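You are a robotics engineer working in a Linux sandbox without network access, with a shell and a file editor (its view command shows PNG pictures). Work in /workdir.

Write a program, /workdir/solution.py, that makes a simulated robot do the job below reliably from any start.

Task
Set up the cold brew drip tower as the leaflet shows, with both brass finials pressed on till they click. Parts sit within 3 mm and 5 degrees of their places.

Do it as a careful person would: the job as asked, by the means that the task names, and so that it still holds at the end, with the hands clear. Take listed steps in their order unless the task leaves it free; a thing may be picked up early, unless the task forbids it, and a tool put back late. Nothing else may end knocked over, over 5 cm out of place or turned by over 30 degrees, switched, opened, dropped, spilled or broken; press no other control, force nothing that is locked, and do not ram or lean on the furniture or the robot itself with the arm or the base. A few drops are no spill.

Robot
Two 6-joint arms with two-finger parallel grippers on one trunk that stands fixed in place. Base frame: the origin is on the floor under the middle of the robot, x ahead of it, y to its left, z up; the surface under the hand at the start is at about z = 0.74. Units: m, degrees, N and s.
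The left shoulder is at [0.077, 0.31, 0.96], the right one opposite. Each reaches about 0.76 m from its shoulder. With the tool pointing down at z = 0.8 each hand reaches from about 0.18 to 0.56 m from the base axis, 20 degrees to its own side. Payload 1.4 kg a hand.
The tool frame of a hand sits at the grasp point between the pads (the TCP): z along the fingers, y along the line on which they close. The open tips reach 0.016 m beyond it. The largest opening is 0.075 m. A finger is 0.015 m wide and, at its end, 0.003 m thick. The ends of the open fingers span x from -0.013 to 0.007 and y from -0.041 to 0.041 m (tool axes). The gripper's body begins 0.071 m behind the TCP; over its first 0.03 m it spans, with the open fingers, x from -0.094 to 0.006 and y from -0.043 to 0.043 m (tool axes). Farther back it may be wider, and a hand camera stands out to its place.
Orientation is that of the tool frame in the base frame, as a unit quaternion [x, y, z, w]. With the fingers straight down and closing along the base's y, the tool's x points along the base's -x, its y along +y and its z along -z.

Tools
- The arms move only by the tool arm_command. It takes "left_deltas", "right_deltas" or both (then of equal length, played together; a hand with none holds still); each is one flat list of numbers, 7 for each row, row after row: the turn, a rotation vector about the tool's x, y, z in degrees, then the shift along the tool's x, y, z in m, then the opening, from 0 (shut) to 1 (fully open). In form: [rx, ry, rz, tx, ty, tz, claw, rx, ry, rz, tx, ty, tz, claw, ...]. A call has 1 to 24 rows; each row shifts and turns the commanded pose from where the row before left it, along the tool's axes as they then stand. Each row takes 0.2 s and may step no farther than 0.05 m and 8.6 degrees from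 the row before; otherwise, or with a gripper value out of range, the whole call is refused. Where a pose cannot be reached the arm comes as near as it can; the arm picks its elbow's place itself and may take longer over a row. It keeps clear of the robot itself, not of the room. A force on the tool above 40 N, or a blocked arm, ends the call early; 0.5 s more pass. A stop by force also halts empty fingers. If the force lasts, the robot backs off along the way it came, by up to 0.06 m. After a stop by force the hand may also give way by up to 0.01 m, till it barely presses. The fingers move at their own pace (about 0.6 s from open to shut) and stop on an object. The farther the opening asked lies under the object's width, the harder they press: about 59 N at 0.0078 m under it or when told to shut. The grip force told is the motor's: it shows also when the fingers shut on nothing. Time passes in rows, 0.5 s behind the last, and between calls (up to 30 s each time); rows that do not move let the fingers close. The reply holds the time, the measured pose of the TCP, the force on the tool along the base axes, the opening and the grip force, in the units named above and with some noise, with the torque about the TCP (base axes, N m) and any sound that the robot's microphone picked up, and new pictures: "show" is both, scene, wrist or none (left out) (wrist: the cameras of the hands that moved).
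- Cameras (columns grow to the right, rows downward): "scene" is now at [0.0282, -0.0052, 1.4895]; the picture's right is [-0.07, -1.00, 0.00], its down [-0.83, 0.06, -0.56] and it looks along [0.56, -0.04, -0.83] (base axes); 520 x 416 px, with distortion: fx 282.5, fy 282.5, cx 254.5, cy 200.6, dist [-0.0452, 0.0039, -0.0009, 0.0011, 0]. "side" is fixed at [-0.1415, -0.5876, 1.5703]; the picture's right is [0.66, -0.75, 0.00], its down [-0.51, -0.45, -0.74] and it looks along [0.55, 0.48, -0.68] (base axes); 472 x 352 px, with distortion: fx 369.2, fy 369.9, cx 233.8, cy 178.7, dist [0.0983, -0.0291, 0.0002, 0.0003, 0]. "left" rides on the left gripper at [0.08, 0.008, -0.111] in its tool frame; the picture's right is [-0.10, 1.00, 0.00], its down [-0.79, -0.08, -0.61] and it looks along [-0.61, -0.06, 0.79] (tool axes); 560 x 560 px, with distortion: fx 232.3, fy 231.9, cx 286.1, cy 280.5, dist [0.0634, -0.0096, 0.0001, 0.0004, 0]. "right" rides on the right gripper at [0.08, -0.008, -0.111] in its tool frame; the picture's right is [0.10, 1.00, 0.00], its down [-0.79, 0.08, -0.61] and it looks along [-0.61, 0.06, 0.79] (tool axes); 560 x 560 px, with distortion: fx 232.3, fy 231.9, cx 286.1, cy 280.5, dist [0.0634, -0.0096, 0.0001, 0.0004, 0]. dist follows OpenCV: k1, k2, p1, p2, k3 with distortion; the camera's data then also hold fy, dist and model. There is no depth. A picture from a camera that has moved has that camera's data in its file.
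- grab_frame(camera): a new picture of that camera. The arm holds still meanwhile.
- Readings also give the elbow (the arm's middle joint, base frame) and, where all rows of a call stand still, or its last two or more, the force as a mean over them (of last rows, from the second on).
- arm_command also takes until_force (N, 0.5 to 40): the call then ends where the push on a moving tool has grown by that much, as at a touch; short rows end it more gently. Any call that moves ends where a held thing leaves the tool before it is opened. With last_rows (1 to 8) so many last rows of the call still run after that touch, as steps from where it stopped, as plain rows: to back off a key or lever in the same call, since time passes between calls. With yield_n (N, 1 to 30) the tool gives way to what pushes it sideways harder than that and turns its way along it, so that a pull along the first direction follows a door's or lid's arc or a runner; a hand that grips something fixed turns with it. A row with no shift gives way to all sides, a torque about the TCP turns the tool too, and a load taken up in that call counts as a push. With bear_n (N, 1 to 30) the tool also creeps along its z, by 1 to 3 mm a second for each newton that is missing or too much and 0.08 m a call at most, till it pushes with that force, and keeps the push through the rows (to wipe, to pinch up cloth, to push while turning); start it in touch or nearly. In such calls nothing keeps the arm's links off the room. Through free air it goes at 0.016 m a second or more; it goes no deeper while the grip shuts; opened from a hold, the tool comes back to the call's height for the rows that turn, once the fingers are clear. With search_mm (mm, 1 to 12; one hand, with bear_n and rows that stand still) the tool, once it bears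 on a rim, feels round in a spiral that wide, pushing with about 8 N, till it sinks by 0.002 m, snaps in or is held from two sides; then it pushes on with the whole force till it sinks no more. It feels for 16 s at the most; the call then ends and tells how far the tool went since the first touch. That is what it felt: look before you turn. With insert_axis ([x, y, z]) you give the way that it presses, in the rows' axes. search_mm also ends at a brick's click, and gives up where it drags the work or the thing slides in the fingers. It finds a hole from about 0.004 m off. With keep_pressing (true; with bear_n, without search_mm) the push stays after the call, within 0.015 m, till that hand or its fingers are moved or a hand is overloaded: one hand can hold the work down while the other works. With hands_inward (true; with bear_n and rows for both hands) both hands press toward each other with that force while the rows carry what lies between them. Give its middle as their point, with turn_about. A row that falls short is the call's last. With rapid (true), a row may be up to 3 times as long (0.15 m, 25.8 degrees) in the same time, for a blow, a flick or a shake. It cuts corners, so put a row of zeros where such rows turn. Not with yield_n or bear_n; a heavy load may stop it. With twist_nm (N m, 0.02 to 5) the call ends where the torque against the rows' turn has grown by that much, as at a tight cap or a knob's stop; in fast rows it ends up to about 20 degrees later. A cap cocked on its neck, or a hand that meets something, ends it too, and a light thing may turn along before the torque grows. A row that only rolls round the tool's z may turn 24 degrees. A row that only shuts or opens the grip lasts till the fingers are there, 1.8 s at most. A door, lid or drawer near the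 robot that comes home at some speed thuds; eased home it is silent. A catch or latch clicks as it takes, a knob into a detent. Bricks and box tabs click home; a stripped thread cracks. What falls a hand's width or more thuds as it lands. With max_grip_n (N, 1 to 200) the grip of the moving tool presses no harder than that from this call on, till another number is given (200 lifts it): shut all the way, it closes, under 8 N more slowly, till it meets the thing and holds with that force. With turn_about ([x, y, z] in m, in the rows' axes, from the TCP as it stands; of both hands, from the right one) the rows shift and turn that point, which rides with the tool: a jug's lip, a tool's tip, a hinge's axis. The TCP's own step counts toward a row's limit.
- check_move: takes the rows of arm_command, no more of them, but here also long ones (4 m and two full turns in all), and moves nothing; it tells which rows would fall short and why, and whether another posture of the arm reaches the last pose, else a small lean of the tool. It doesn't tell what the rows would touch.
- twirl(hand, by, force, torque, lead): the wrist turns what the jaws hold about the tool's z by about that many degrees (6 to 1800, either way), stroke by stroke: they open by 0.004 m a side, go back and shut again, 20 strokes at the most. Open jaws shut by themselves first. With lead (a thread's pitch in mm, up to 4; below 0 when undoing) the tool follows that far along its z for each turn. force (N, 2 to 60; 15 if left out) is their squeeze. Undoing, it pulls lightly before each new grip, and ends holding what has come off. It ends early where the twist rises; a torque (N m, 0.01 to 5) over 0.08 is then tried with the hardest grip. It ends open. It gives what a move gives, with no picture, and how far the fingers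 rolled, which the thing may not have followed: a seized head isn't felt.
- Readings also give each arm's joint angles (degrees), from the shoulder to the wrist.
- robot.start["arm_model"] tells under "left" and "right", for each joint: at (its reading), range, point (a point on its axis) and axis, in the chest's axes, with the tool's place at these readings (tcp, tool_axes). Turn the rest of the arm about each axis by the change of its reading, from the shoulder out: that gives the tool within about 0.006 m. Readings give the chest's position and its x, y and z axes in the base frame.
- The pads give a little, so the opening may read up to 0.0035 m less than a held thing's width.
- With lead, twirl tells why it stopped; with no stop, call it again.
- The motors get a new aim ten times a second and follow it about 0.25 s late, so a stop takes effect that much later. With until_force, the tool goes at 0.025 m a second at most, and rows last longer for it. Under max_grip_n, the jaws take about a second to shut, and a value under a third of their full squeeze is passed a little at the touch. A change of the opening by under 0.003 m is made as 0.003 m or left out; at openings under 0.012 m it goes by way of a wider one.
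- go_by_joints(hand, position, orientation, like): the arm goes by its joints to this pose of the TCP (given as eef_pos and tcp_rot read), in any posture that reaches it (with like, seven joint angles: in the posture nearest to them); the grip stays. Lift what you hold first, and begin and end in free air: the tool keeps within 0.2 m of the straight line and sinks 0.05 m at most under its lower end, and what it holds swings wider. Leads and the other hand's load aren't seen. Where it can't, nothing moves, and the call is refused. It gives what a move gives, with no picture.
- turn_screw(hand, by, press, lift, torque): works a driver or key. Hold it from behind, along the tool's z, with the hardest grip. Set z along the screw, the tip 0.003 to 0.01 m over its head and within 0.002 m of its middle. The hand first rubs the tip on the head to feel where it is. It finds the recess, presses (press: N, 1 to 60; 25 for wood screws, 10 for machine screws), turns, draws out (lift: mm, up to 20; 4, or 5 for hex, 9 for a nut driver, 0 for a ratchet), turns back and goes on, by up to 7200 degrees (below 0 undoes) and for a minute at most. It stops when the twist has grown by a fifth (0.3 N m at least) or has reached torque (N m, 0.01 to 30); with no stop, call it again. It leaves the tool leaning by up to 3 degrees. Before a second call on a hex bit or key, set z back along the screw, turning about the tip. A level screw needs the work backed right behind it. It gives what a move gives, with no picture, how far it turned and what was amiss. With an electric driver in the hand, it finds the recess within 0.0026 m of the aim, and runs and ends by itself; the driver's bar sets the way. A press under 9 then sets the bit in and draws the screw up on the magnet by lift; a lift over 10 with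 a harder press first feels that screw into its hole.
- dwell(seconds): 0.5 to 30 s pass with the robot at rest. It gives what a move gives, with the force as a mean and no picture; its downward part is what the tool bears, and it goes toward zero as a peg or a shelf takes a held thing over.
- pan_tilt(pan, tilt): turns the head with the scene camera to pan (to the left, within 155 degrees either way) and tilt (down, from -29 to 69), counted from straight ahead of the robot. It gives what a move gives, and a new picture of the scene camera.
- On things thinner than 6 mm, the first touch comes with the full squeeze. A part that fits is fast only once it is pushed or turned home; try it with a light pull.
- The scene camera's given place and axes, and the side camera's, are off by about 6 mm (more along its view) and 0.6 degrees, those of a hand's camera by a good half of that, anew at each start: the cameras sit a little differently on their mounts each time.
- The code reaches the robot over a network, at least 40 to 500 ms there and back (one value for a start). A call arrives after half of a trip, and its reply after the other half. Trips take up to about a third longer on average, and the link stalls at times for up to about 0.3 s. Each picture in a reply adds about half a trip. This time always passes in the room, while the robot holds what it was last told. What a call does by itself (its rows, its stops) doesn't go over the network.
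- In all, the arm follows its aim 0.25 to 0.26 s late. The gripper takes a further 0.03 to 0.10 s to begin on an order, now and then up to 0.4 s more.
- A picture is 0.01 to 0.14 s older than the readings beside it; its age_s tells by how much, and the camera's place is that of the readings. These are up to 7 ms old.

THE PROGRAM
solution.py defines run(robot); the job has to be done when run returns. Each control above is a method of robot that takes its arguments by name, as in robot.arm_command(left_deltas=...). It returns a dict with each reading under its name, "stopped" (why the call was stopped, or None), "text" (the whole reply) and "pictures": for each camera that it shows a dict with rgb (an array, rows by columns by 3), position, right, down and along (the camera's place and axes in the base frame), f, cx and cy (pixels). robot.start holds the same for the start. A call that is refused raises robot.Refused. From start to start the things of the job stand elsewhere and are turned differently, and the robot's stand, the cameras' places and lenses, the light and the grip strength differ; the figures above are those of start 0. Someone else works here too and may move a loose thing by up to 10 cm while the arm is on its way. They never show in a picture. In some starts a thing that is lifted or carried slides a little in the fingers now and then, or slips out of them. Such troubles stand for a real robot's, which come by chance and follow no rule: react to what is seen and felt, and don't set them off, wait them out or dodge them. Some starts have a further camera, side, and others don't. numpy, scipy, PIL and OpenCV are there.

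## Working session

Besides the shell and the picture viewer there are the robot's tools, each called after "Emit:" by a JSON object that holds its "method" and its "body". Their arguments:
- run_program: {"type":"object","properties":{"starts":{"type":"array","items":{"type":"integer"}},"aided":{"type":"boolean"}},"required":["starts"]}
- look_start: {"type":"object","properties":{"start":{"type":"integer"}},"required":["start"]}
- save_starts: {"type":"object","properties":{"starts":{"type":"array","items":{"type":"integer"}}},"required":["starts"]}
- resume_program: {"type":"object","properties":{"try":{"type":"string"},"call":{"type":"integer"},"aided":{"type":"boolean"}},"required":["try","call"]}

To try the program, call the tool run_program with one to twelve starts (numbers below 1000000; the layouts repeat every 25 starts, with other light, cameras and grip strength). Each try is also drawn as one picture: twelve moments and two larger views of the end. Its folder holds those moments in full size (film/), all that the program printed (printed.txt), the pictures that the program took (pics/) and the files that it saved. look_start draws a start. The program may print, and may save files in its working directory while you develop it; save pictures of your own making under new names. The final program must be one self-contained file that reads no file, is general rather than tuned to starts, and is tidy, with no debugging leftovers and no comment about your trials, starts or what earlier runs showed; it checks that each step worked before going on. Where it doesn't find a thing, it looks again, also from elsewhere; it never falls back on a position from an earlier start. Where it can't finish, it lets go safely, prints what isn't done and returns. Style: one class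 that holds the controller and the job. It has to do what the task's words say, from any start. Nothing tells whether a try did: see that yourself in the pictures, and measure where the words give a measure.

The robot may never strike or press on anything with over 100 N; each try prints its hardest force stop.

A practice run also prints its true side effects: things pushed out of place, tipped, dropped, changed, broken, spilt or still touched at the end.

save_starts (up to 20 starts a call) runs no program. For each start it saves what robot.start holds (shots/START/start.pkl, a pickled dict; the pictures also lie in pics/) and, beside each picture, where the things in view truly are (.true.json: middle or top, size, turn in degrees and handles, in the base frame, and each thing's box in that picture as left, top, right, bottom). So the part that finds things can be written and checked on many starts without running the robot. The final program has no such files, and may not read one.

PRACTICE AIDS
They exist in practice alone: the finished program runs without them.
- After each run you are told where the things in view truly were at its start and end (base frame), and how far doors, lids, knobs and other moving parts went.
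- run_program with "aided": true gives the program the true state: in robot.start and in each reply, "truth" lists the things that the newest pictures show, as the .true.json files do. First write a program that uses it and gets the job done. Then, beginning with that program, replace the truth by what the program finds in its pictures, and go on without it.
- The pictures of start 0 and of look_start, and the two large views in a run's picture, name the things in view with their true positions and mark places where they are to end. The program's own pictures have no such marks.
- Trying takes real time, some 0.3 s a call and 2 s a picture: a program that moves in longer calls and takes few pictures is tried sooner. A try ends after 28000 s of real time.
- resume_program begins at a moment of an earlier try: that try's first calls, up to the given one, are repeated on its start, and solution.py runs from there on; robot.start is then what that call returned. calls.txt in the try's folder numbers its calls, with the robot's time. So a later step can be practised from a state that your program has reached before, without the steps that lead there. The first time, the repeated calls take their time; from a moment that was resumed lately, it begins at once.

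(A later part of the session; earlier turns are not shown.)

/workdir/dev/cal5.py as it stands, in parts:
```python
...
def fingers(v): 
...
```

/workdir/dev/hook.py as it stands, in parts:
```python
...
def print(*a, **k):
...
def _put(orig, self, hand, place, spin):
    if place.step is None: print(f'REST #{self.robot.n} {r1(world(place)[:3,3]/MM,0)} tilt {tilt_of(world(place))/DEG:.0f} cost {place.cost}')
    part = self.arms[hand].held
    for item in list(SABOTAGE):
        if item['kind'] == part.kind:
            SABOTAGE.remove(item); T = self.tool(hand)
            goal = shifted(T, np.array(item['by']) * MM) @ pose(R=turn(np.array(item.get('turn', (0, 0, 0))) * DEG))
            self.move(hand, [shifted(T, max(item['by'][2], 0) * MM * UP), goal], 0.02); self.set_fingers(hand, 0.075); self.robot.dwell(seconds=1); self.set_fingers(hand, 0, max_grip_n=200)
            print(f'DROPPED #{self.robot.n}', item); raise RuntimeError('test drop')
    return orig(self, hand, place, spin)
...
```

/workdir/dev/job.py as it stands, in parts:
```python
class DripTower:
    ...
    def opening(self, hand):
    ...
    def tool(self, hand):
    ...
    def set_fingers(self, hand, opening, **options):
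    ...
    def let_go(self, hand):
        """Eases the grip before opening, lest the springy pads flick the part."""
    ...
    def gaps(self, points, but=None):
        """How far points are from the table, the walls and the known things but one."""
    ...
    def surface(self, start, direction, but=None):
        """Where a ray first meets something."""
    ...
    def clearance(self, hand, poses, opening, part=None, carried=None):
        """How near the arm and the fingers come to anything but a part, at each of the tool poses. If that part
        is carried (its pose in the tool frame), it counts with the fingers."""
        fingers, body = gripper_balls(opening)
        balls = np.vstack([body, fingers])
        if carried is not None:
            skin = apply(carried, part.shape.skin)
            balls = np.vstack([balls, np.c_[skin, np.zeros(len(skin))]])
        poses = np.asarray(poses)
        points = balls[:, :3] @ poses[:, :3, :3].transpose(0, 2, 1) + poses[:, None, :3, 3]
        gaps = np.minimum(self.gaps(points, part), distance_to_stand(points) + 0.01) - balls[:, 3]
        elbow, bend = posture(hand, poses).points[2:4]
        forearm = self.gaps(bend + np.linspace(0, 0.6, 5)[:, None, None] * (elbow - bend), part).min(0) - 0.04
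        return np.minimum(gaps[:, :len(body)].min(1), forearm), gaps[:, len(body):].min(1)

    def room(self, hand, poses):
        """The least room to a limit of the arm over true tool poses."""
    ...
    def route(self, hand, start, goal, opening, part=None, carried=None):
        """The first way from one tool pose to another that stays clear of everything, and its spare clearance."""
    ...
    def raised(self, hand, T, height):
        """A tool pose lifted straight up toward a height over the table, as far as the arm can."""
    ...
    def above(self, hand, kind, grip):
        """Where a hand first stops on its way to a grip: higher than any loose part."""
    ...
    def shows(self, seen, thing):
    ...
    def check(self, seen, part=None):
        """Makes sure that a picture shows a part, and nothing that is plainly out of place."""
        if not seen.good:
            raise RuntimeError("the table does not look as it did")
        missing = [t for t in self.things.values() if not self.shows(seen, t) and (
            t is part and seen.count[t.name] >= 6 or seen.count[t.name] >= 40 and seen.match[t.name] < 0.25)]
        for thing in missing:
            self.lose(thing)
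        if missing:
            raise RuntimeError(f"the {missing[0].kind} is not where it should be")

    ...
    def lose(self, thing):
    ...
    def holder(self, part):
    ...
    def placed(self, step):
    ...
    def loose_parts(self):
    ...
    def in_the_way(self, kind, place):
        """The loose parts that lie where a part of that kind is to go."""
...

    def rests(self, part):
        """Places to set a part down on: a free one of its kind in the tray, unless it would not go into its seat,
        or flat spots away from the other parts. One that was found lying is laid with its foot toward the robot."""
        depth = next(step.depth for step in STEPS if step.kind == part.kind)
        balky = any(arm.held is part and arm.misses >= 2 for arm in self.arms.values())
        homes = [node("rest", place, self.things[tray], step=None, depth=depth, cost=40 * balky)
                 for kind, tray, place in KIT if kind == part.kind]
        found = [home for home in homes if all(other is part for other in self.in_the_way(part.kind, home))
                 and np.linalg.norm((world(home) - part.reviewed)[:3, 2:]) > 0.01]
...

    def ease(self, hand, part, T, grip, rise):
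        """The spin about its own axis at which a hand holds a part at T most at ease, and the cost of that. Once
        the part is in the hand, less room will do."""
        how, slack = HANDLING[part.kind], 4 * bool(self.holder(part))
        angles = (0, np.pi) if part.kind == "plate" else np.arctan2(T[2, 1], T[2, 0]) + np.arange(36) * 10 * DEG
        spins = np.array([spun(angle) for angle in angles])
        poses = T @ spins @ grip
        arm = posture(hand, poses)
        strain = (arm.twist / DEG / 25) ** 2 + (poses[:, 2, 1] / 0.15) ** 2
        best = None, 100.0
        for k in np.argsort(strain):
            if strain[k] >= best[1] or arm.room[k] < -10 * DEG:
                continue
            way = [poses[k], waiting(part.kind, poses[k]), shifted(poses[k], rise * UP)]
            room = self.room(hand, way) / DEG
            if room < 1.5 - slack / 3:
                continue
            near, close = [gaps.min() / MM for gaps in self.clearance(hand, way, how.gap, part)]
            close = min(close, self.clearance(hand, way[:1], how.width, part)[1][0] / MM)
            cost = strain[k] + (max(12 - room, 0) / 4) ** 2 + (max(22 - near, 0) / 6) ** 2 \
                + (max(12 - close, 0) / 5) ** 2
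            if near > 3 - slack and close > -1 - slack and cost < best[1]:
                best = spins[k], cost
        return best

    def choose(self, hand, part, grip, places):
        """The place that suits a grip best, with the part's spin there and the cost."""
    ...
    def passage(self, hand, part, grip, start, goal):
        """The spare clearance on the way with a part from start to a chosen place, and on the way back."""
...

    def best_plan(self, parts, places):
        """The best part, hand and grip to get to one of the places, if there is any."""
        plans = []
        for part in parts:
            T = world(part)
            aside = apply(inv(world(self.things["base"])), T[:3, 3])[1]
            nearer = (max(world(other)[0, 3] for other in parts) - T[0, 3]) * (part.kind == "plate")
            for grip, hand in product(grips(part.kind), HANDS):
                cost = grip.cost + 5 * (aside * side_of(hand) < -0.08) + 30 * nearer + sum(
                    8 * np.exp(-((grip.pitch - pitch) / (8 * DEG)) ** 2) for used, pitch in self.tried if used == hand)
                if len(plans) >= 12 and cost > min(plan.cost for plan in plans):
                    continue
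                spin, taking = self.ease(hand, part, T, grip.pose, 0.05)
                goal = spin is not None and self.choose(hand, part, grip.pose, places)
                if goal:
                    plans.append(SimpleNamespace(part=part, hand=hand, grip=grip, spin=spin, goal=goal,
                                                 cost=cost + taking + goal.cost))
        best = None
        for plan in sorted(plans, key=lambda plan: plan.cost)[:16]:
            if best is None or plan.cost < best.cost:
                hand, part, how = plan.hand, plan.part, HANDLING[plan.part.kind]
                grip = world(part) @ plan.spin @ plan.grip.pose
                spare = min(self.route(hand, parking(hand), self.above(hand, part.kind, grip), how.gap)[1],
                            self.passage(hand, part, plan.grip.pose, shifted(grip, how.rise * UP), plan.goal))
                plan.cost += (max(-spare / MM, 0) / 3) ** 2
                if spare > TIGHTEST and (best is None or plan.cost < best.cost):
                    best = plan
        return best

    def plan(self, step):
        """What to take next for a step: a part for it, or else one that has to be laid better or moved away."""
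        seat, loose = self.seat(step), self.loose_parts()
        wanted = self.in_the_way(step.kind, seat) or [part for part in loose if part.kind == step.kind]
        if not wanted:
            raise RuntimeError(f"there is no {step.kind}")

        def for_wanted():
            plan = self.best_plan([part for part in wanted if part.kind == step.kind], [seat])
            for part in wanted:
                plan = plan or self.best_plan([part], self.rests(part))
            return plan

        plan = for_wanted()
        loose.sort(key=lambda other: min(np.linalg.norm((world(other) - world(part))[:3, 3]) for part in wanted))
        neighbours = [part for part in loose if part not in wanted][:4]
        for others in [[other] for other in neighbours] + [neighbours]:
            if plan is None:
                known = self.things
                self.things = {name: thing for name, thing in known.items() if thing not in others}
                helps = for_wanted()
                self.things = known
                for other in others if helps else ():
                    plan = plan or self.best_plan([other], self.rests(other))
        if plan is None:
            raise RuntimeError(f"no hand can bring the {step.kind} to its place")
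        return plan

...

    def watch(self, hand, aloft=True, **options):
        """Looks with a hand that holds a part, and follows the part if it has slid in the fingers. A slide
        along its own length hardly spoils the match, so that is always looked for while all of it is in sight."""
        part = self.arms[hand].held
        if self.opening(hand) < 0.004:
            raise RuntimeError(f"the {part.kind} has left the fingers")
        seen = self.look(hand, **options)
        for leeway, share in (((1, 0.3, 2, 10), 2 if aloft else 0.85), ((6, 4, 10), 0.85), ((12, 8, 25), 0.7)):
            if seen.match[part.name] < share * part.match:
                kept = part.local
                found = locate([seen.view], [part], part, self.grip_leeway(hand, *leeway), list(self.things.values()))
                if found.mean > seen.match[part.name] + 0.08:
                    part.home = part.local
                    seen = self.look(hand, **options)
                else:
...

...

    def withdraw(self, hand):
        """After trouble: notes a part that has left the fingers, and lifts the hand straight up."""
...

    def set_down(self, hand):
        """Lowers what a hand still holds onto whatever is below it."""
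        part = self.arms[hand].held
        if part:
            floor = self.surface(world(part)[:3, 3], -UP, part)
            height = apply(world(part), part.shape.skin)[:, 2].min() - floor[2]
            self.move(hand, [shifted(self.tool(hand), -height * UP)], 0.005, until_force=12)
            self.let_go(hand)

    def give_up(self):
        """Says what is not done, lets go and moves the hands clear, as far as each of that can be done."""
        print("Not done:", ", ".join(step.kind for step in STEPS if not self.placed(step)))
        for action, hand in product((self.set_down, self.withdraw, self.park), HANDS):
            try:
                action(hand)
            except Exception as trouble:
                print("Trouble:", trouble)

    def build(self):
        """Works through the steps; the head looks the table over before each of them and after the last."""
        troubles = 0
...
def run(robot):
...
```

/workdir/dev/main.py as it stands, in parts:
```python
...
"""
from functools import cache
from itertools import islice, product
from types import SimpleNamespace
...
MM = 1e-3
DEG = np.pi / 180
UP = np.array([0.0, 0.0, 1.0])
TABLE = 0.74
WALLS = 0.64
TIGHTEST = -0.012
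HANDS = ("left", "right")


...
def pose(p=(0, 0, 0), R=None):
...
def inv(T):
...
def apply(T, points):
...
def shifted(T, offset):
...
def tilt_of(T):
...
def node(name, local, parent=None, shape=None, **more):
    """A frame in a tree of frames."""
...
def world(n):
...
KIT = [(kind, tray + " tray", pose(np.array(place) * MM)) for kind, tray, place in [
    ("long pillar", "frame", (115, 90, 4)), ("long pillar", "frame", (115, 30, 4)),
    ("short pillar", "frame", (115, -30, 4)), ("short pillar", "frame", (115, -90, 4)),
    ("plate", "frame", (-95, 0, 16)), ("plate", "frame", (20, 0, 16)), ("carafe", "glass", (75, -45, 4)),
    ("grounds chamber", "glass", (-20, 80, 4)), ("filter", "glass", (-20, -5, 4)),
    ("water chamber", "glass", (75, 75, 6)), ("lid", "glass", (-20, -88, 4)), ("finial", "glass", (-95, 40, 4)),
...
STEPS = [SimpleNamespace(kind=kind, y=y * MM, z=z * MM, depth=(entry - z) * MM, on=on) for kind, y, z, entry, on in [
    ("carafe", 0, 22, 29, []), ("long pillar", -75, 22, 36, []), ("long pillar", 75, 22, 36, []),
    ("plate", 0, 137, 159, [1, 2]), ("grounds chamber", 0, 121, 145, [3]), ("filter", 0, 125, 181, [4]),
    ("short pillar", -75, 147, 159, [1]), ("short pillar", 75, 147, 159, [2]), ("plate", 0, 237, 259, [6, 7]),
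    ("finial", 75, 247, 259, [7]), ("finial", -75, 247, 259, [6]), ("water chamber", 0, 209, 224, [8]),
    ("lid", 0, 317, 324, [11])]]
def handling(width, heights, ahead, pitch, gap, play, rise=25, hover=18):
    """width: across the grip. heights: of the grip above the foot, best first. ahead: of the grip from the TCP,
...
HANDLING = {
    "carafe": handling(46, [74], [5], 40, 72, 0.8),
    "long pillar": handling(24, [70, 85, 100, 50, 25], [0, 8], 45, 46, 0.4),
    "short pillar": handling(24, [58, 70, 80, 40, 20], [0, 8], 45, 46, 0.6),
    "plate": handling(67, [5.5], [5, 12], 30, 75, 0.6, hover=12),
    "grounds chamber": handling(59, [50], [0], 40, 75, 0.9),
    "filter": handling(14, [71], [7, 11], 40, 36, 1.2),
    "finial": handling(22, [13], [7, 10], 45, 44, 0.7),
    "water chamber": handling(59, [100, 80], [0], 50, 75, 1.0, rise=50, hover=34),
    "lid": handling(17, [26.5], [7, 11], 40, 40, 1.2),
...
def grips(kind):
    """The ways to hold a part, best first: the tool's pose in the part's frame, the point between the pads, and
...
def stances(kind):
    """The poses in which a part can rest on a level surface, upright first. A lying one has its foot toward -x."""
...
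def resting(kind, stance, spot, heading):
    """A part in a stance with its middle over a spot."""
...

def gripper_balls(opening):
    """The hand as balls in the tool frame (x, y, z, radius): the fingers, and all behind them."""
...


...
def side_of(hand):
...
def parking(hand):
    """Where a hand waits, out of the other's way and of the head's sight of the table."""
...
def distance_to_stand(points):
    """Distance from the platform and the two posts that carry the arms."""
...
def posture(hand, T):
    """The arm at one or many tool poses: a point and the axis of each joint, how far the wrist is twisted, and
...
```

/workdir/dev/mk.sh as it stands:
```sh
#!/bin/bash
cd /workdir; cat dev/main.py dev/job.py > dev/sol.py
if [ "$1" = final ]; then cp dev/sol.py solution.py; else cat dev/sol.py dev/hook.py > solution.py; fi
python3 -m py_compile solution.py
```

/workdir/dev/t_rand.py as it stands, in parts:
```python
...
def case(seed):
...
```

```bash
cd /workdir; python3 - <<'EOF'
s=open('dev/job.py').read()
a=s.index('    def rests(self'); b=s.index('    def ease(self')
s=s[:a]+'''    def flat_spots(self, part):
        """Poses in which a part can be set down on free flat spots, away from the other parts, each with a cost.
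        One that was found lying may be laid down again, turned another way."""
        base = world(self.things["base"])
        others = np.array([world(other)[:3, 3] for other in self.loose_parts() if other is not part] + [base[:3, 3]])
        floors = [self.surface(apply(base, [x, y, 0.03]), -UP, part)
                  for x, y in product(np.arange(-0.15, 0.14, 0.04), np.arange(-0.44, 0.45, 0.04))]
        floors = [floor for floor in floors if floor[2] < TABLE + 0.006]
        floors.sort(key=lambda floor: np.linalg.norm(floor - part.reviewed[:3, 3]) + np.linalg.norm(floor - base[:3, 3])
                    - 4 * min(np.linalg.norm(others - floor, axis=1).min(), 0.13))
        upright, *lying = stances(part.kind)
        ways_down = [(upright, 0)] * (part.kind != "water chamber")
        if tilt_of(part.reviewed) > 10 * DEG:
            ways_down += product([T for T in lying if abs(T[2, 2]) < 0.2][-1:], range(-90, 91, 30))
        for stance, heading in ways_down:
            T = resting(part.kind, stance, np.zeros(3), heading * DEG)
            outline = apply(T, part.shape.skin[::2]) * [1, 1, 0]
            outline *= 1 + 0.015 / np.linalg.norm(outline, axis=1).clip(0.005)[:, None]
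            footprint = 0.005 * UP + np.linspace(0, 1, 8)[:, None, None] * outline
            used = []
            for floor in floors:
                if len(used) < 6 and all(np.linalg.norm(floor - other) > 0.07 for other in used) \\
                        and self.gaps(floor + footprint, part).min() > 0.003:
                    used.append(floor)
                    yield shifted(T, floor), len(used)

    def rests(self, part):
        """Places to set a part down on, from which a hand can take it on to its seat: a free one of its kind in
        the tray, unless it has balked at its seat, or flat spots."""
        step = next((step for step in STEPS if step.kind == part.kind and not self.placed(step)))
        hand = self.holder(part)
        homes = [node("rest", place, self.things[tray], step=None, depth=step.depth,
                      cost=40 * bool(hand and self.arms[hand].misses >= 2))
                 for kind, tray, place in KIT if kind == part.kind]
        found = [home for home in homes if all(other is part for other in self.in_the_way(part.kind, home))
                 and np.linalg.norm((world(home) - part.reviewed)[:3, 2:]) > 0.01]
        seat = world(self.things["base"]) @ pose([0, step.y, step.z])
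        onward = [(grip.cost + self.ease(side, part, seat, grip.pose, step.depth)[1], side, grip.pose)
                  for grip, side in product(grips(part.kind), HANDS)]
        onward = sorted((option for option in onward if option[0] < HOPELESS), key=lambda option: option[0])
        for T, cost in self.flat_spots(part):
            least = HOPELESS
            for seating, side, grip in onward:
                if seating < least - 5:
                    least = min(least, seating + self.ease(side, part, T, grip, 0.05)[1])
            if least < HOPELESS or hand:
                found += [node("rest", shifted(T, drop * MM * UP), step=None, depth=0, cost=cost + least + 2 * drop)
                          for drop in ((0, 8) if hand else (0,))]
        return sorted(found, key=lambda place: place.cost)

'''+s[b:]
s=s.replace("        best = None, 100.0\n","        best = None, HOPELESS\n")
a=s.index('    def best_plan(self'); b=s.index('    def plan(self')
s=s[:a]+'''    def best_plan(self, parts, places):
        """The best part, hand and grip to get to one of the places, if there is any. The plan that is cheapest so
        far is always the next to be checked further."""
        def taking(plan):
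            plan.spin, cost = self.ease(plan.hand, plan.part, world(plan.part), plan.grip.pose, 0.05)
            return None if plan.spin is None else cost

        def putting(plan):
            plan.goal = self.choose(plan.hand, plan.part, plan.grip.pose, places)
            return plan.goal and plan.goal.cost - places[0].cost

        def carrying(plan):
            hand, part, how = plan.hand, plan.part, HANDLING[plan.part.kind]
            grip = world(part) @ plan.spin @ plan.grip.pose
            spare = self.route(hand, parking(hand), self.above(hand, part.kind, grip), how.gap)[1]
            if spare > TIGHTEST:
                spare = min(spare, self.passage(hand, part, plan.grip.pose, shifted(grip, how.rise * UP), plan.goal))
            return (max(-spare / MM, 0) / 3) ** 2 if spare > TIGHTEST else None

        queue, checks, routes = [], (taking, putting, carrying), 0
        for part, hand in product(parts if places else (), HANDS):
            aside = apply(inv(world(self.things["base"])), world(part)[:3, 3])[1]
            nearer = (max(world(other)[0, 3] for other in parts) - world(part)[0, 3]) * (part.kind == "plate")
            for grip in grips(part.kind):
                cost = grip.cost + 5 * (aside * side_of(hand) < -0.08) + 30 * nearer + sum(
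                    8 * np.exp(-((grip.pitch - pitch) / (8 * DEG)) ** 2) for used, pitch in self.tried if used == hand)
                heappush(queue, (cost, len(queue), 0, SimpleNamespace(part=part, hand=hand, grip=grip)))
        while queue:
            cost, number, passed, plan = heappop(queue)
            if passed == len(checks):
                plan.cost = cost
                return plan
            routes += checks[passed] is carrying
            more = checks[passed](plan) if routes <= 24 else None
            if more is not None:
                heappush(queue, (cost + more, number, passed + 1, plan))
        return None

'''+s[b:]
open('dev/job.py','w').write(s)
m=open('dev/main.py').read()
m=m.replace("from itertools import islice, product","from heapq import heappop, heappush\nfrom itertools import product").replace("TIGHTEST = -0.012\n","TIGHTEST = -0.012\nHOPELESS = 100.0\n")
m=m.replace("handling(59, [100, 80], [0], 50","handling(59, [100, 80, 60], [0], 50").replace('handling(59, [50], [0], 40','handling(59, [50, 38], [0], 40')
open('dev/main.py','w').write(m)
EOF
dev/mk.sh; export OMP_NUM_THREADS=1; (timeout 570 python3 dev/t_rand.py pillar 0 30 > /tmp/r1.txt 2>&1 &) ; timeout 570 python3 dev/t_rand.py fall 30 60 > /tmp/r2.txt 2>&1; sleep 100; cat /tmp/r1.txt /tmp/r2.txt | cut -c1-170
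```

```text
Still running in the background as job /tmp/bash_jobs.1000/bd6291f9fa1e (pid 5261).
```

```bash
cat /tmp/bash_jobs.1000/bd6291f9fa1e/stdout; cd /workdir; cat > /tmp/p.py <<'EOF'
import sys; sys.argv=['x','pillar','0','0']; sys.path.insert(0,'/workdir/dev')
from t_rand import *
import cProfile,pstats
J,step,part,i=case(1)
for q in J.parts: q.reviewed=world(q)
cProfile.run('J.plan(step)','/tmp/prof'); pstats.Stats('/tmp/prof').sort_stats('cumtime').print_stats(16)
EOF
OMP_NUM_THREADS=1 python3 /tmp/p.py | cut -c1-120 | tail -22
```

```text
0 L21 short pillar 2 [669. 202. 752.] tilt 90 to 12: L130:62>rest19 L75:15>seat 267s
1 L11 short pillar 2 [531. 149. 765.] tilt 98 to -11: L120:43>rest19 L75:16>seat 242s
2 L20 long pillar 1 [566. 197. 778.] tilt 102 to 72: L70:40>seat 9s

8 L17 long pillar 1 [533. 264. 768.] tilt 98 to 75: L85:31>seat 15s
34 L1 filter 8 [ 459. -305.  765.] tilt 100 to 98: R110:65>rest22 R85:18>seat 67s
36 L9 finial 12 [ 354. -412.  763.] tilt 106 to 148: R-100:54>rest20 R55:17>seat 87s
38 L6 water chamber 9 [ 639. -105.  769.] tilt 90 to 42: NONE 148s
39 L24 water chamber 9 [ 563. -231.  769.] tilt 90 to 90: NONE 154s
   Ordered by: cumulative time
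   List reduced from 230 to 16 due to restriction <16>

   ncalls  tottime  percall  cumtime  percall filename:lineno(function)
        1    0.000    0.000  311.188  311.188 {built-in method builtins.exec}
        1    0.000    0.000  311.188  311.188 <string>:1(<module>)
        1    0.000    0.000  311.188  311.188 /workdir/dev/sol.py:1452(plan)
        1    0.000    0.000  311.188  311.188 /workdir/dev/sol.py:1459(for_wanted)
    13097    0.986    0.000  310.142    0.024 /workdir/dev/sol.py:1372(ease)
        1    0.040    0.040  275.850  275.850 /workdir/dev/sol.py:1348(rests)
    86803    2.264    0.000  162.669    0.002 /workdir/dev/sol.py:990(clearance)
    67744    0.125    0.000  139.858    0.002 /workdir/dev/sol.py:1005(room)
   122171    0.089    0.000  139.678    0.001 {built-in method builtins.min}
   203232    0.531    0.000  139.588    0.001 /workdir/dev/sol.py:1009(<genexpr>)
   174475   17.146    0.000  122.794    0.001 /workdir/dev/sol.py:973(gaps)
   135488    0.149    0.000  113.942    0.001 /workdir/dev/sol.py:903(error_at)
   135488    1.654    0.000  112.240    0.001 /workdir/dev/sol.py:896(expected_error)
   135488    2.617    0.000  104.989    0.001 /workdir/dev/sol.py:820(error_terms)
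   370876   19.673    0.000   65.234    0.000 /workdir/dev/sol.py:762(posture)
```

```bash
cd /workdir; python3 - <<'EOF'
s=open('dev/job.py').read()
s=s.replace("""        gaps = np.minimum(self.gaps(points, part), distance_to_stand(points) + 0.01) - balls[:, 3]
        elbow, bend = posture(hand, poses).points[2:4]
        forearm = self.gaps(bend + np.linspace(0, 0.6, 5)[:, None, None] * (elbow - bend), part).min(0) - 0.04
        return np.minimum(gaps[:, :len(body)].min(1), forearm), gaps[:, len(body):].min(1)
""","""        elbow, bend = [point[:, None] for point in posture(hand, poses).points[2:4]]
        gaps = self.gaps(np.hstack([points, bend + np.linspace(0, 0.6, 5)[:, None] * (elbow - bend)]), part)
        gaps, forearm = np.minimum(gaps[:, :-5], distance_to_stand(points) + 0.01) - balls[:, 3], gaps[:, -5:] - 0.04
        return np.minimum(gaps[:, :len(body)].min(1), forearm.min(1)), gaps[:, len(body):].min(1)
""")
s=s.replace("""        poses = np.asarray(poses)
        half = (len(poses) + 1) // 2
""","""        poses = np.asarray(poses)
        rough, half = posture(hand, poses).room.min(), (len(poses) + 1) // 2
        if not -15 * DEG < rough < 22 * DEG:
            return rough
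""")
s=s.replace("            if strain[k] >= best[1] or arm.room[k] < -10 * DEG:\n","            if strain[k] >= best[1] or arm.room[k] < -10 * DEG or abs(poses[k, 2, 1]) > 0.55:\n")
s=s.replace("""            close = min(close, self.clearance(hand, way[:1], how.width, part)[1][0] / MM)
""","""            if near < 3 - slack:
                continue
            close = min(close, self.clearance(hand, way[:1], how.width, part)[1][0] / MM)
""").replace("            if near > 3 - slack and close > -1 - slack and cost < best[1]:","            if close > -1 - slack and cost < best[1]:")
a=s.index("        onward = [(grip.cost"); b=s.index("        for T, cost in self.flat_spots(part):")
s=s[:a]+'''        onward = []
        for side, pitch in product(HANDS, np.arange(20, 91, 10) * DEG):
            seatings = [(grip.cost + self.ease(side, part, seat, grip.pose, step.depth)[1], side, grip.pose)
                        for grip in [grip for grip in grips(part.kind) if abs(grip.pitch - pitch) < DEG][:3]]
            onward += sorted(seatings, key=itemgetter(0))[:1]
        onward.sort(key=itemgetter(0))
'''+s[b:]
open('dev/job.py','w').write(s)
m=open('dev/main.py').read()
m=m.replace("from itertools import product\n","from itertools import product\nfrom operator import itemgetter\n")
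m=m.replace("def gripper_balls(opening):","@lru_cache(64)\ndef gripper_balls(opening):").replace("from functools import cache\n","from functools import cache, lru_cache\n")
open('dev/main.py','w').write(m)
EOF
dev/mk.sh; OMP_NUM_THREADS=1 python3 /tmp/p.py | cut -c1-120 | tail -19
```

```text
Traceback (most recent call last):
  File "/tmp/p.py", line 6, in <module>
    cProfile.run('J.plan(step)','/tmp/prof'); pstats.Stats('/tmp/prof').sort_stats('cumtime').print_stats(16)
    ~~~~~~~~~~~~^^^^^^^^^^^^^^^^^^^^^^^^^^^^
  File "<string>", line 1, in <module>
  File "/workdir/dev/sol.py", line 1486, in plan
    raise RuntimeError(f"no hand can bring the {step.kind} to its place")
RuntimeError: no hand can bring the short pillar to its place
```

```bash
cd /workdir; cat > /tmp/q.py <<'EOF'
import sys; sys.argv=['x','pillar','0','0']; sys.path.insert(0,'/workdir/dev')
from t_rand import *
J,step,part,i=case(1)
for q in J.parts: q.reviewed=world(q)
seat=world(J.seat(step)); print(step.y, seat[:3,3])
t0=time.time(); spots=list(J.flat_spots(part)); print(len(spots),time.time()-t0)
for h in HANDS:
  print(h,'seat',[(round(g.pitch/DEG),round(g.point[2]/MM),round(g.cost+c)) for g in grips(part.kind) if 55<g.pitch/DEG<111 and np.linalg.norm(g.pose[:3,3]-g.point)<1e-4 and (c:=J.ease(h,part,seat,g.pose,.012)[1])<100])
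G=[g for g in grips(part.kind) if abs(g.point[2]-0.058)<1e-4 and np.linalg.norm(g.pose[:3,3]-g.point)<1e-4 and round(g.pitch/DEG) in (50,60,70,80,90,120)]
for T,c in spots:
    if tilt_of(T)>1: print(np.round(apply(T,part.shape.centre)[:2]/MM),round(np.arctan2(T[1,2],T[0,2])/DEG),[(h[0],round(g.pitch/DEG),round(c)) for h in HANDS for g in G if (c:=J.ease(h,part,T,g.pose,.05)[1])<100])
EOF
OMP_NUM_THREADS=1 python3 /tmp/q.py | grep -v '\[\]$' | cut -c1-260
```

```text
-0.075 [ 0.42961746 -0.15295431  0.887     ]
48 0.6051020622253418
left seat [(60, 58, 2), (60, 70, 3), (65, 58, 4), (60, 80, 4), (65, 70, 5), (60, 40, 7), (65, 80, 6), (70, 58, 7), (70, 70, 7), (65, 40, 9), (60, 20, 14), (70, 80, 8), (75, 58, 10), (80, 58, 11), (65, 20, 16), (75, 70, 10), (70, 40, 12), (85, 58, 12), (80, 70,
right seat [(60, 58, 2), (60, 70, 3), (65, 58, 4), (60, 80, 4), (65, 70, 5), (60, 40, 6), (65, 80, 6), (70, 58, 6), (70, 70, 7), (65, 40, 8), (60, 20, 10), (70, 80, 8), (75, 58, 9), (80, 58, 10), (65, 20, 11), (75, 70, 10), (70, 40, 10), (85, 58, 10), (80, 70,
```

```bash
cd /workdir; python3 - <<'EOF'
s=open('dev/job.py').read()
a=s.index("        onward = []\n"); b=s.index("        for T, cost in self.flat_spots(part):")
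s=s[:a]+'''        usual = [grip for grip in grips(part.kind) if grip.point[2] == HANDLING[part.kind].heights[0]
                 and 15 * DEG < grip.pitch < 95 * DEG]
        onward = sorted(((grip.cost + self.ease(side, part, seat, grip.pose, step.depth)[1], side, grip.pose)
                         for side, grip in product(HANDS, usual)), key=itemgetter(0))
'''+s[b:]
open('dev/job.py','w').write(s)
EOF
dev/mk.sh; OMP_NUM_THREADS=1 python3 /tmp/p.py | cut -c1-120 | tail -19
```

```text
   ncalls  tottime  percall  cumtime  percall filename:lineno(function)
        1    0.000    0.000   23.545   23.545 {built-in method builtins.exec}
        1    0.000    0.000   23.545   23.545 <string>:1(<module>)
        1    0.000    0.000   23.544   23.544 /workdir/dev/sol.py:1459(plan)
        1    0.000    0.000   23.544   23.544 /workdir/dev/sol.py:1466(for_wanted)
     4134    0.193    0.000   22.533    0.005 /workdir/dev/sol.py:1377(ease)
        1    0.008    0.008   17.807   17.807 /workdir/dev/sol.py:1352(rests)
     8152    0.028    0.000   11.265    0.001 /workdir/dev/sol.py:1007(room)
     8977    0.007    0.000    9.786    0.001 {built-in method builtins.min}
    14397    0.037    0.000    9.779    0.001 /workdir/dev/sol.py:1013(<genexpr>)
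     6969    0.183    0.000    9.225    0.001 /workdir/dev/sol.py:992(clearance)
     7838    1.183    0.000    8.131    0.001 /workdir/dev/sol.py:975(gaps)
     9598    0.011    0.000    7.994    0.001 /workdir/dev/sol.py:905(error_at)
     9598    0.119    0.000    7.874    0.001 /workdir/dev/sol.py:898(expected_error)
     9598    0.186    0.000    7.358    0.001 /workdir/dev/sol.py:822(error_terms)
    38451    2.023    0.000    6.638    0.000 /workdir/dev/sol.py:764(posture)
```

```bash
cd /workdir; export OMP_NUM_THREADS=1; (timeout 560 python3 dev/t_rand.py pillar 0 40 > /tmp/r1.txt 2>&1 &) ; timeout 560 python3 dev/t_rand.py fall 30 60 > /tmp/r2.txt 2>&1;  cat /tmp/r1.txt /tmp/r2.txt | cut -c1-170
```

```text
0 L21 short pillar 2 [669. 202. 752.] tilt 90 to 12: L130:62>rest19 L75:15>seat 13s
1 L11 short pillar 2 [531. 149. 765.] tilt 98 to -11: L120:43>rest19 L75:16>seat 18s
2 L20 long pillar 1 [566. 197. 778.] tilt 102 to 72: L70:40>seat 3s
3 L20 long pillar 0 [588. 235. 762.] tilt 90 to -79: short pillar 3 L45:1>rest2 L90:60>seat 39s
4 L18 short pillar 2 [597. 124. 764.] tilt 98 to 29: L130:50>rest18 L65:12>seat 15s
5 L16 short pillar 3 [520.  31. 771.] tilt 98 to 105: L-60:42>seat 4s
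6 L11 short pillar 3 [466. 153. 778.] tilt 90 to 132: R90:44>seat 2s
34 L1 filter 8 [ 459. -305.  765.] tilt 100 to 98: R110:65>rest22 R85:18>seat 12s
36 L9 finial 12 [ 354. -412.  763.] tilt 106 to 148: R-100:54>rest20 R55:17>seat 19s
38 L6 water chamber 9 [ 639. -105.  769.] tilt 90 to 42: NONE 9s
39 L24 water chamber 9 [ 563. -231.  769.] tilt 90 to 90: NONE 19s
41 L16 grounds chamber 7 [ 414. -254.  763.] tilt 65 to 23: NONE 34s
42 L2 carafe 6 [ 722. -312.  786.] tilt 106 to 166: R-70:58>seat 1s
44 L16 filter 8 [ 331. -346.  765.] tilt 96 to 160: R-100:65>rest31 R75:30>seat 13s
46 L12 grounds chamber 7 [ 468. -251.  785.] tilt 101 to -132: R-50:45>seat 1s
50 L19 carafe 6 [ 618. -364.  792.] tilt 110 to -84: R120:39>rest8 R60:5>seat 4s
51 L9 grounds chamber 7 [ 441. -290.  768.] tilt 81 to 86: R120:54>rest9 R60:7>seat 9s
52 L24 water chamber 9 [ 590. -326.  769.] tilt 90 to 14: R120:27>rest10 R75:8>seat 5s
53 L18 filter 8 [ 382. -349.  765.] tilt 100 to 100: R85:28>seat 2s
54 L7 finial 11 [ 401. -253.  754.] tilt 90 to -130: R-40:49>rest0 R45:6>seat 14s
55 L24 carafe 6 [ 538. -462.  789.] tilt 106 to -22: R130:28>rest7 R60:6>seat 4s
bad 3 of 30
```

```bash
cd /workdir; cat > /tmp/p.py <<'EOF'
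import sys,faulthandler; a=sys.argv[1:]; sys.argv=['x',a[0],'0','0']; sys.path.insert(0,'/workdir/dev')
from t_rand import *
faulthandler.dump_traceback_later(100,exit=True)
t0=time.time(); J,step,part,i=case(int(a[1])); T=world(part); print(i,part.name,T[:3,3],tilt_of(T)/DEG,np.arctan2(T[1,2],T[0,2])/DEG,time.time()-t0,flush=True)
for q in J.parts: q.reviewed=world(q)
ok=[(h[0],round(g.pitch/DEG),round(g.point[2]/MM),round(c)) for h in HANDS for g in grips(part.kind) if (c:=J.ease(h,part,T,g.pose,.05)[1])<100]; print(len(ok),ok[:30],time.time()-t0,flush=True)
R=J.rests(part); print(len(R),[(np.round(world(r)[:2,3]/MM),round(tilt_of(world(r))/DEG),round(r.cost)) for r in R[:12]],time.time()-t0,flush=True)
print(J.best_plan([part],R) is not None,time.time()-t0,flush=True)
EOF
export OMP_NUM_THREADS=1; python3 /tmp/p.py pillar 7 2>&1 | cut -c1-600 | head -12 & python3 /tmp/p.py fall 38 > /tmp/o 2>&1; python3 /tmp/p.py fall 39 >> /tmp/o 2>&1; wait; cut -c1-600 /tmp/o
```

```text
Traceback (most recent call last):
  File "/tmp/p.py", line 4, in <module>
    t0=time.time(); J,step,part,i=case(int(a[1])); T=world(part); print(i,part.name,T[:3,3],tilt_of(T)/DEG,np.arctan2(T[1,2],T[0,2])/DEG,time.time()-t0,flush=True)
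                                           ~^^^
TypeError: 'int' object is not subscriptable
Traceback (most recent call last):
  File "/tmp/p.py", line 4, in <module>
    t0=time.time(); J,step,part,i=case(int(a[1])); T=world(part); print(i,part.name,T[:3,3],tilt_of(T)/DEG,np.arctan2(T[1,2],T[0,2])/DEG,time.time()-t0,flush=True)
                                           ~^^^
TypeError: 'int' object is not subscriptable
Traceback (most recent call last):
  File "/tmp/p.py", line 4, in <module>
    t0=time.time(); J,step,part,i=case(int(a[1])); T=world(part); print(i,part.name,T[:3,3],tilt_of(T)/DEG,np.arctan2(T[1,2],T[0,2])/DEG,time.time()-t0,flush=True)
                                           ~^^^
TypeError: 'int' object is not subscriptable
```

```bash
cd /workdir; sed -i 's/a=sys.argv\[1:\]; sys.argv=\[.x.,a\[0\]/ARG=sys.argv[1:]; sys.argv=["x",ARG[0]/; s/int(a\[1\])/int(ARG[1])/' /tmp/p.py; cp /tmp/p.py dev/t_case.py
export OMP_NUM_THREADS=1; python3 /tmp/p.py pillar 7 2>&1 | cut -c1-600 | head -12 & python3 /tmp/p.py fall 38 > /tmp/o 2>&1; python3 /tmp/p.py fall 39 >> /tmp/o 2>&1; wait; cut -c1-600 /tmp/o
```

```text
23 short pillar 3 [0.58498461 0.08667022 0.752     ] 90.0 -75.02294729824968 0.42943572998046875
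0 [] 3.280027151107788
37 [(array([552., 196.]), 0, 0), (array([550., 136.]), 0, 0), (array([572.,  56.]), 0, 1), (array([489., 133.]), 0, 3), (array([575., -24.]), 0, 4), (array([332.,  47.]), 0, 5), (array([ 338., -113.]), 0, 6), (array([ 578., -104.]), 0, 7), (array([271., 379.]), 90, 15), (array([304., 408.]), 90, 17), (array([ 336., -129.]), 90, 18), (array([334.,  63.]), 90, 19)] 18.80191397666931
False 20.858071088790894
6 water chamber 9 [ 0.6393572  -0.10549161  0.76943353] 90.0 41.983392688125065 0.7371563911437988
0 [] 0.944394588470459
22 [(array([ 573., -121.]), 0, 0), (array([439., -89.]), 90, 13), (array([323.,  54.]), 90, 13), (array([392., 160.]), 90, 14), (array([ 326., -377.]), 90, 15), (array([ 409., -178.]), 90, 15), (array([ 417., -207.]), 90, 16), (array([390.,  80.]), 90, 17), (array([390., -35.]), 90, 18), (array([322., -26.]), 90, 18), (array([322.,  73.]), 90, 18), (array([ 507., -122.]), 90, 20)] 5.558403730392456
False 5.74402642250061
24 water chamber 9 [ 0.56333648 -0.23110709  0.76943353] 90.0 89.55131658789819 0.702855110168457
4 [('r', -110, 80, 17), ('r', -100, 60, 17), ('r', -110, 60, 18), ('r', -120, 80, 18)] 2.041764736175537
27 [(array([ 545., -316.]), 0, 0), (array([ 344., -215.]), 90, 10), (array([ 276., -107.]), 90, 10), (array([ 364., -318.]), 90, 10), (array([ 346., -135.]), 90, 11), (array([ 372., -290.]), 90, 13), (array([ 461., -302.]), 90, 13), (array([ 276., -206.]), 90, 15), (array([ 280., -557.]), 90, 16), (array([ 371., -387.]), 90, 16), (array([284., 274.]), 90, 16), (array([ 432., -309.]), 90, 17)] 7.336216449737549
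False 10.34311842918396
```

```bash
cd /workdir; python3 - <<'EOF'
s=open('dev/job.py').read()
s=s.replace('''        def for_wanted():
            plan = self.best_plan([part for part in wanted if part.kind == step.kind], [seat])
            for part in wanted:
                plan = plan or self.best_plan([part], self.rests(part))
            return plan

        plan = for_wanted()
''','''        direct = [part for part in wanted if part.kind == step.kind], [seat]
        plan = self.best_plan(*direct)
        moves = [] if plan else [direct] + [([part], self.rests(part)) for part in wanted]
        for move in moves[1:]:
            plan = plan or self.best_plan(*move)
''').replace("                helps = for_wanted()\n","                helps = any(self.best_plan(*move) for move in moves)\n")
s=s.replace('''        part = self.arms[hand].held
        if self.opening(hand) < 0.004:
            raise RuntimeError(f"the {part.kind} has left the fingers")
''','''        part = self.arms[hand].held
        if self.slipped(hand):
            raise RuntimeError(f"the {part.kind} has slipped")
''')
s=s.replace('''    def watch(self, hand, aloft''','''    def slipped(self, hand):
        """Whether the fingers no longer stand at the width of the part that they took."""
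        part = self.arms[hand].held
        return part is not None and abs(self.opening(hand) + 0.001 - HANDLING[part.kind].width) > 0.006

    def watch(self, hand, aloft''')
a=s.index('    def withdraw(self'); b=s.index('    def give_up(self')
s=s[:a]+'''    def set_down(self, hand):
        """Lowers what a hand still has hold of onto whatever is below it, and opens the fingers."""
        part = self.arms[hand].held
        if part and self.opening(hand) > 0.003:
            floor = self.surface(world(part)[:3, 3], -UP, part)
            height = apply(world(part), part.shape.skin)[:, 2].min() - floor[2]
            self.move(hand, [shifted(self.tool(hand), -height * UP)], 0.005, until_force=15)
        if part:
            self.let_go(hand)
            self.lose(part)

    def withdraw(self, hand):
        """After trouble: parts with what has slipped, and lifts the hand straight up."""
        if self.slipped(hand):
            self.set_down(hand)
        if not self.arms[hand].parked:
            T = self.tool(hand)
            self.move(hand, [self.raised(hand, T, max(T[2, 3] - TABLE + 0.04, 0.18))], 0.01)

'''+s[b:]
s=s.replace("""        missing = [t for t in self.things.values() if not self.shows(seen, t) and (
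""","""        missing = [t for t in self.things.values() if not self.shows(seen, t) and not self.holder(t) and (
""")
open('dev/job.py','w').write(s)
h=open('dev/hook.py').read()
h=h.replace("self.robot.dwell(seconds=1); self.set_fingers(hand, 0, max_grip_n=200)","self.robot.dwell(seconds=item.get('wait', 1)); self.move(hand, [shifted(self.tool(hand), item.get('up', 0.04) * UP)], 0.02); self.set_fingers(hand, 0, max_grip_n=200)")
open('dev/hook.py','w').write(h)
EOF
cat > dev/sabotage.py <<'EOF'
import numpy as np
rng = np.random.default_rng(int(abs(start['left_eef_pos'][0]) * 1e4) + int(abs(start['right_eef_pos'][1]) * 1e5) + int(start['pictures']['scene']['f'] * 100))
kinds = ['long pillar', 'short pillar', 'plate', 'water chamber'] + list(rng.permutation(['filter', 'finial', 'lid', 'carafe', 'grounds chamber'])[:1])
items = [dict(kind=str(k), by=(int(rng.normal() * 5), int(rng.normal() * 5), int(rng.uniform(30, 100))), turn=(int(rng.normal() * 4), int(rng.normal() * 4), 0)) for k in kinds]
EOF
dev/mk.sh; OMP_NUM_THREADS=1 python3 dev/t_plan.py 11 16
```

```text
11  caR40:0 loL45:1 loL50:0 plL28:8 grR40:0 fiR40:2 shL45:0 shL45:0 plR18:17 fiR30:10 fiR25:11 waR50:0 liR40:0 9s
16  caR40:0 loL45:0 loL50:0 plL25:9 grR40:0 fiR40:2 shL50:0 shL45:0 plR15:17 fiR40:8 fiR35:11 waR50:0 liR40:0 8s
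```

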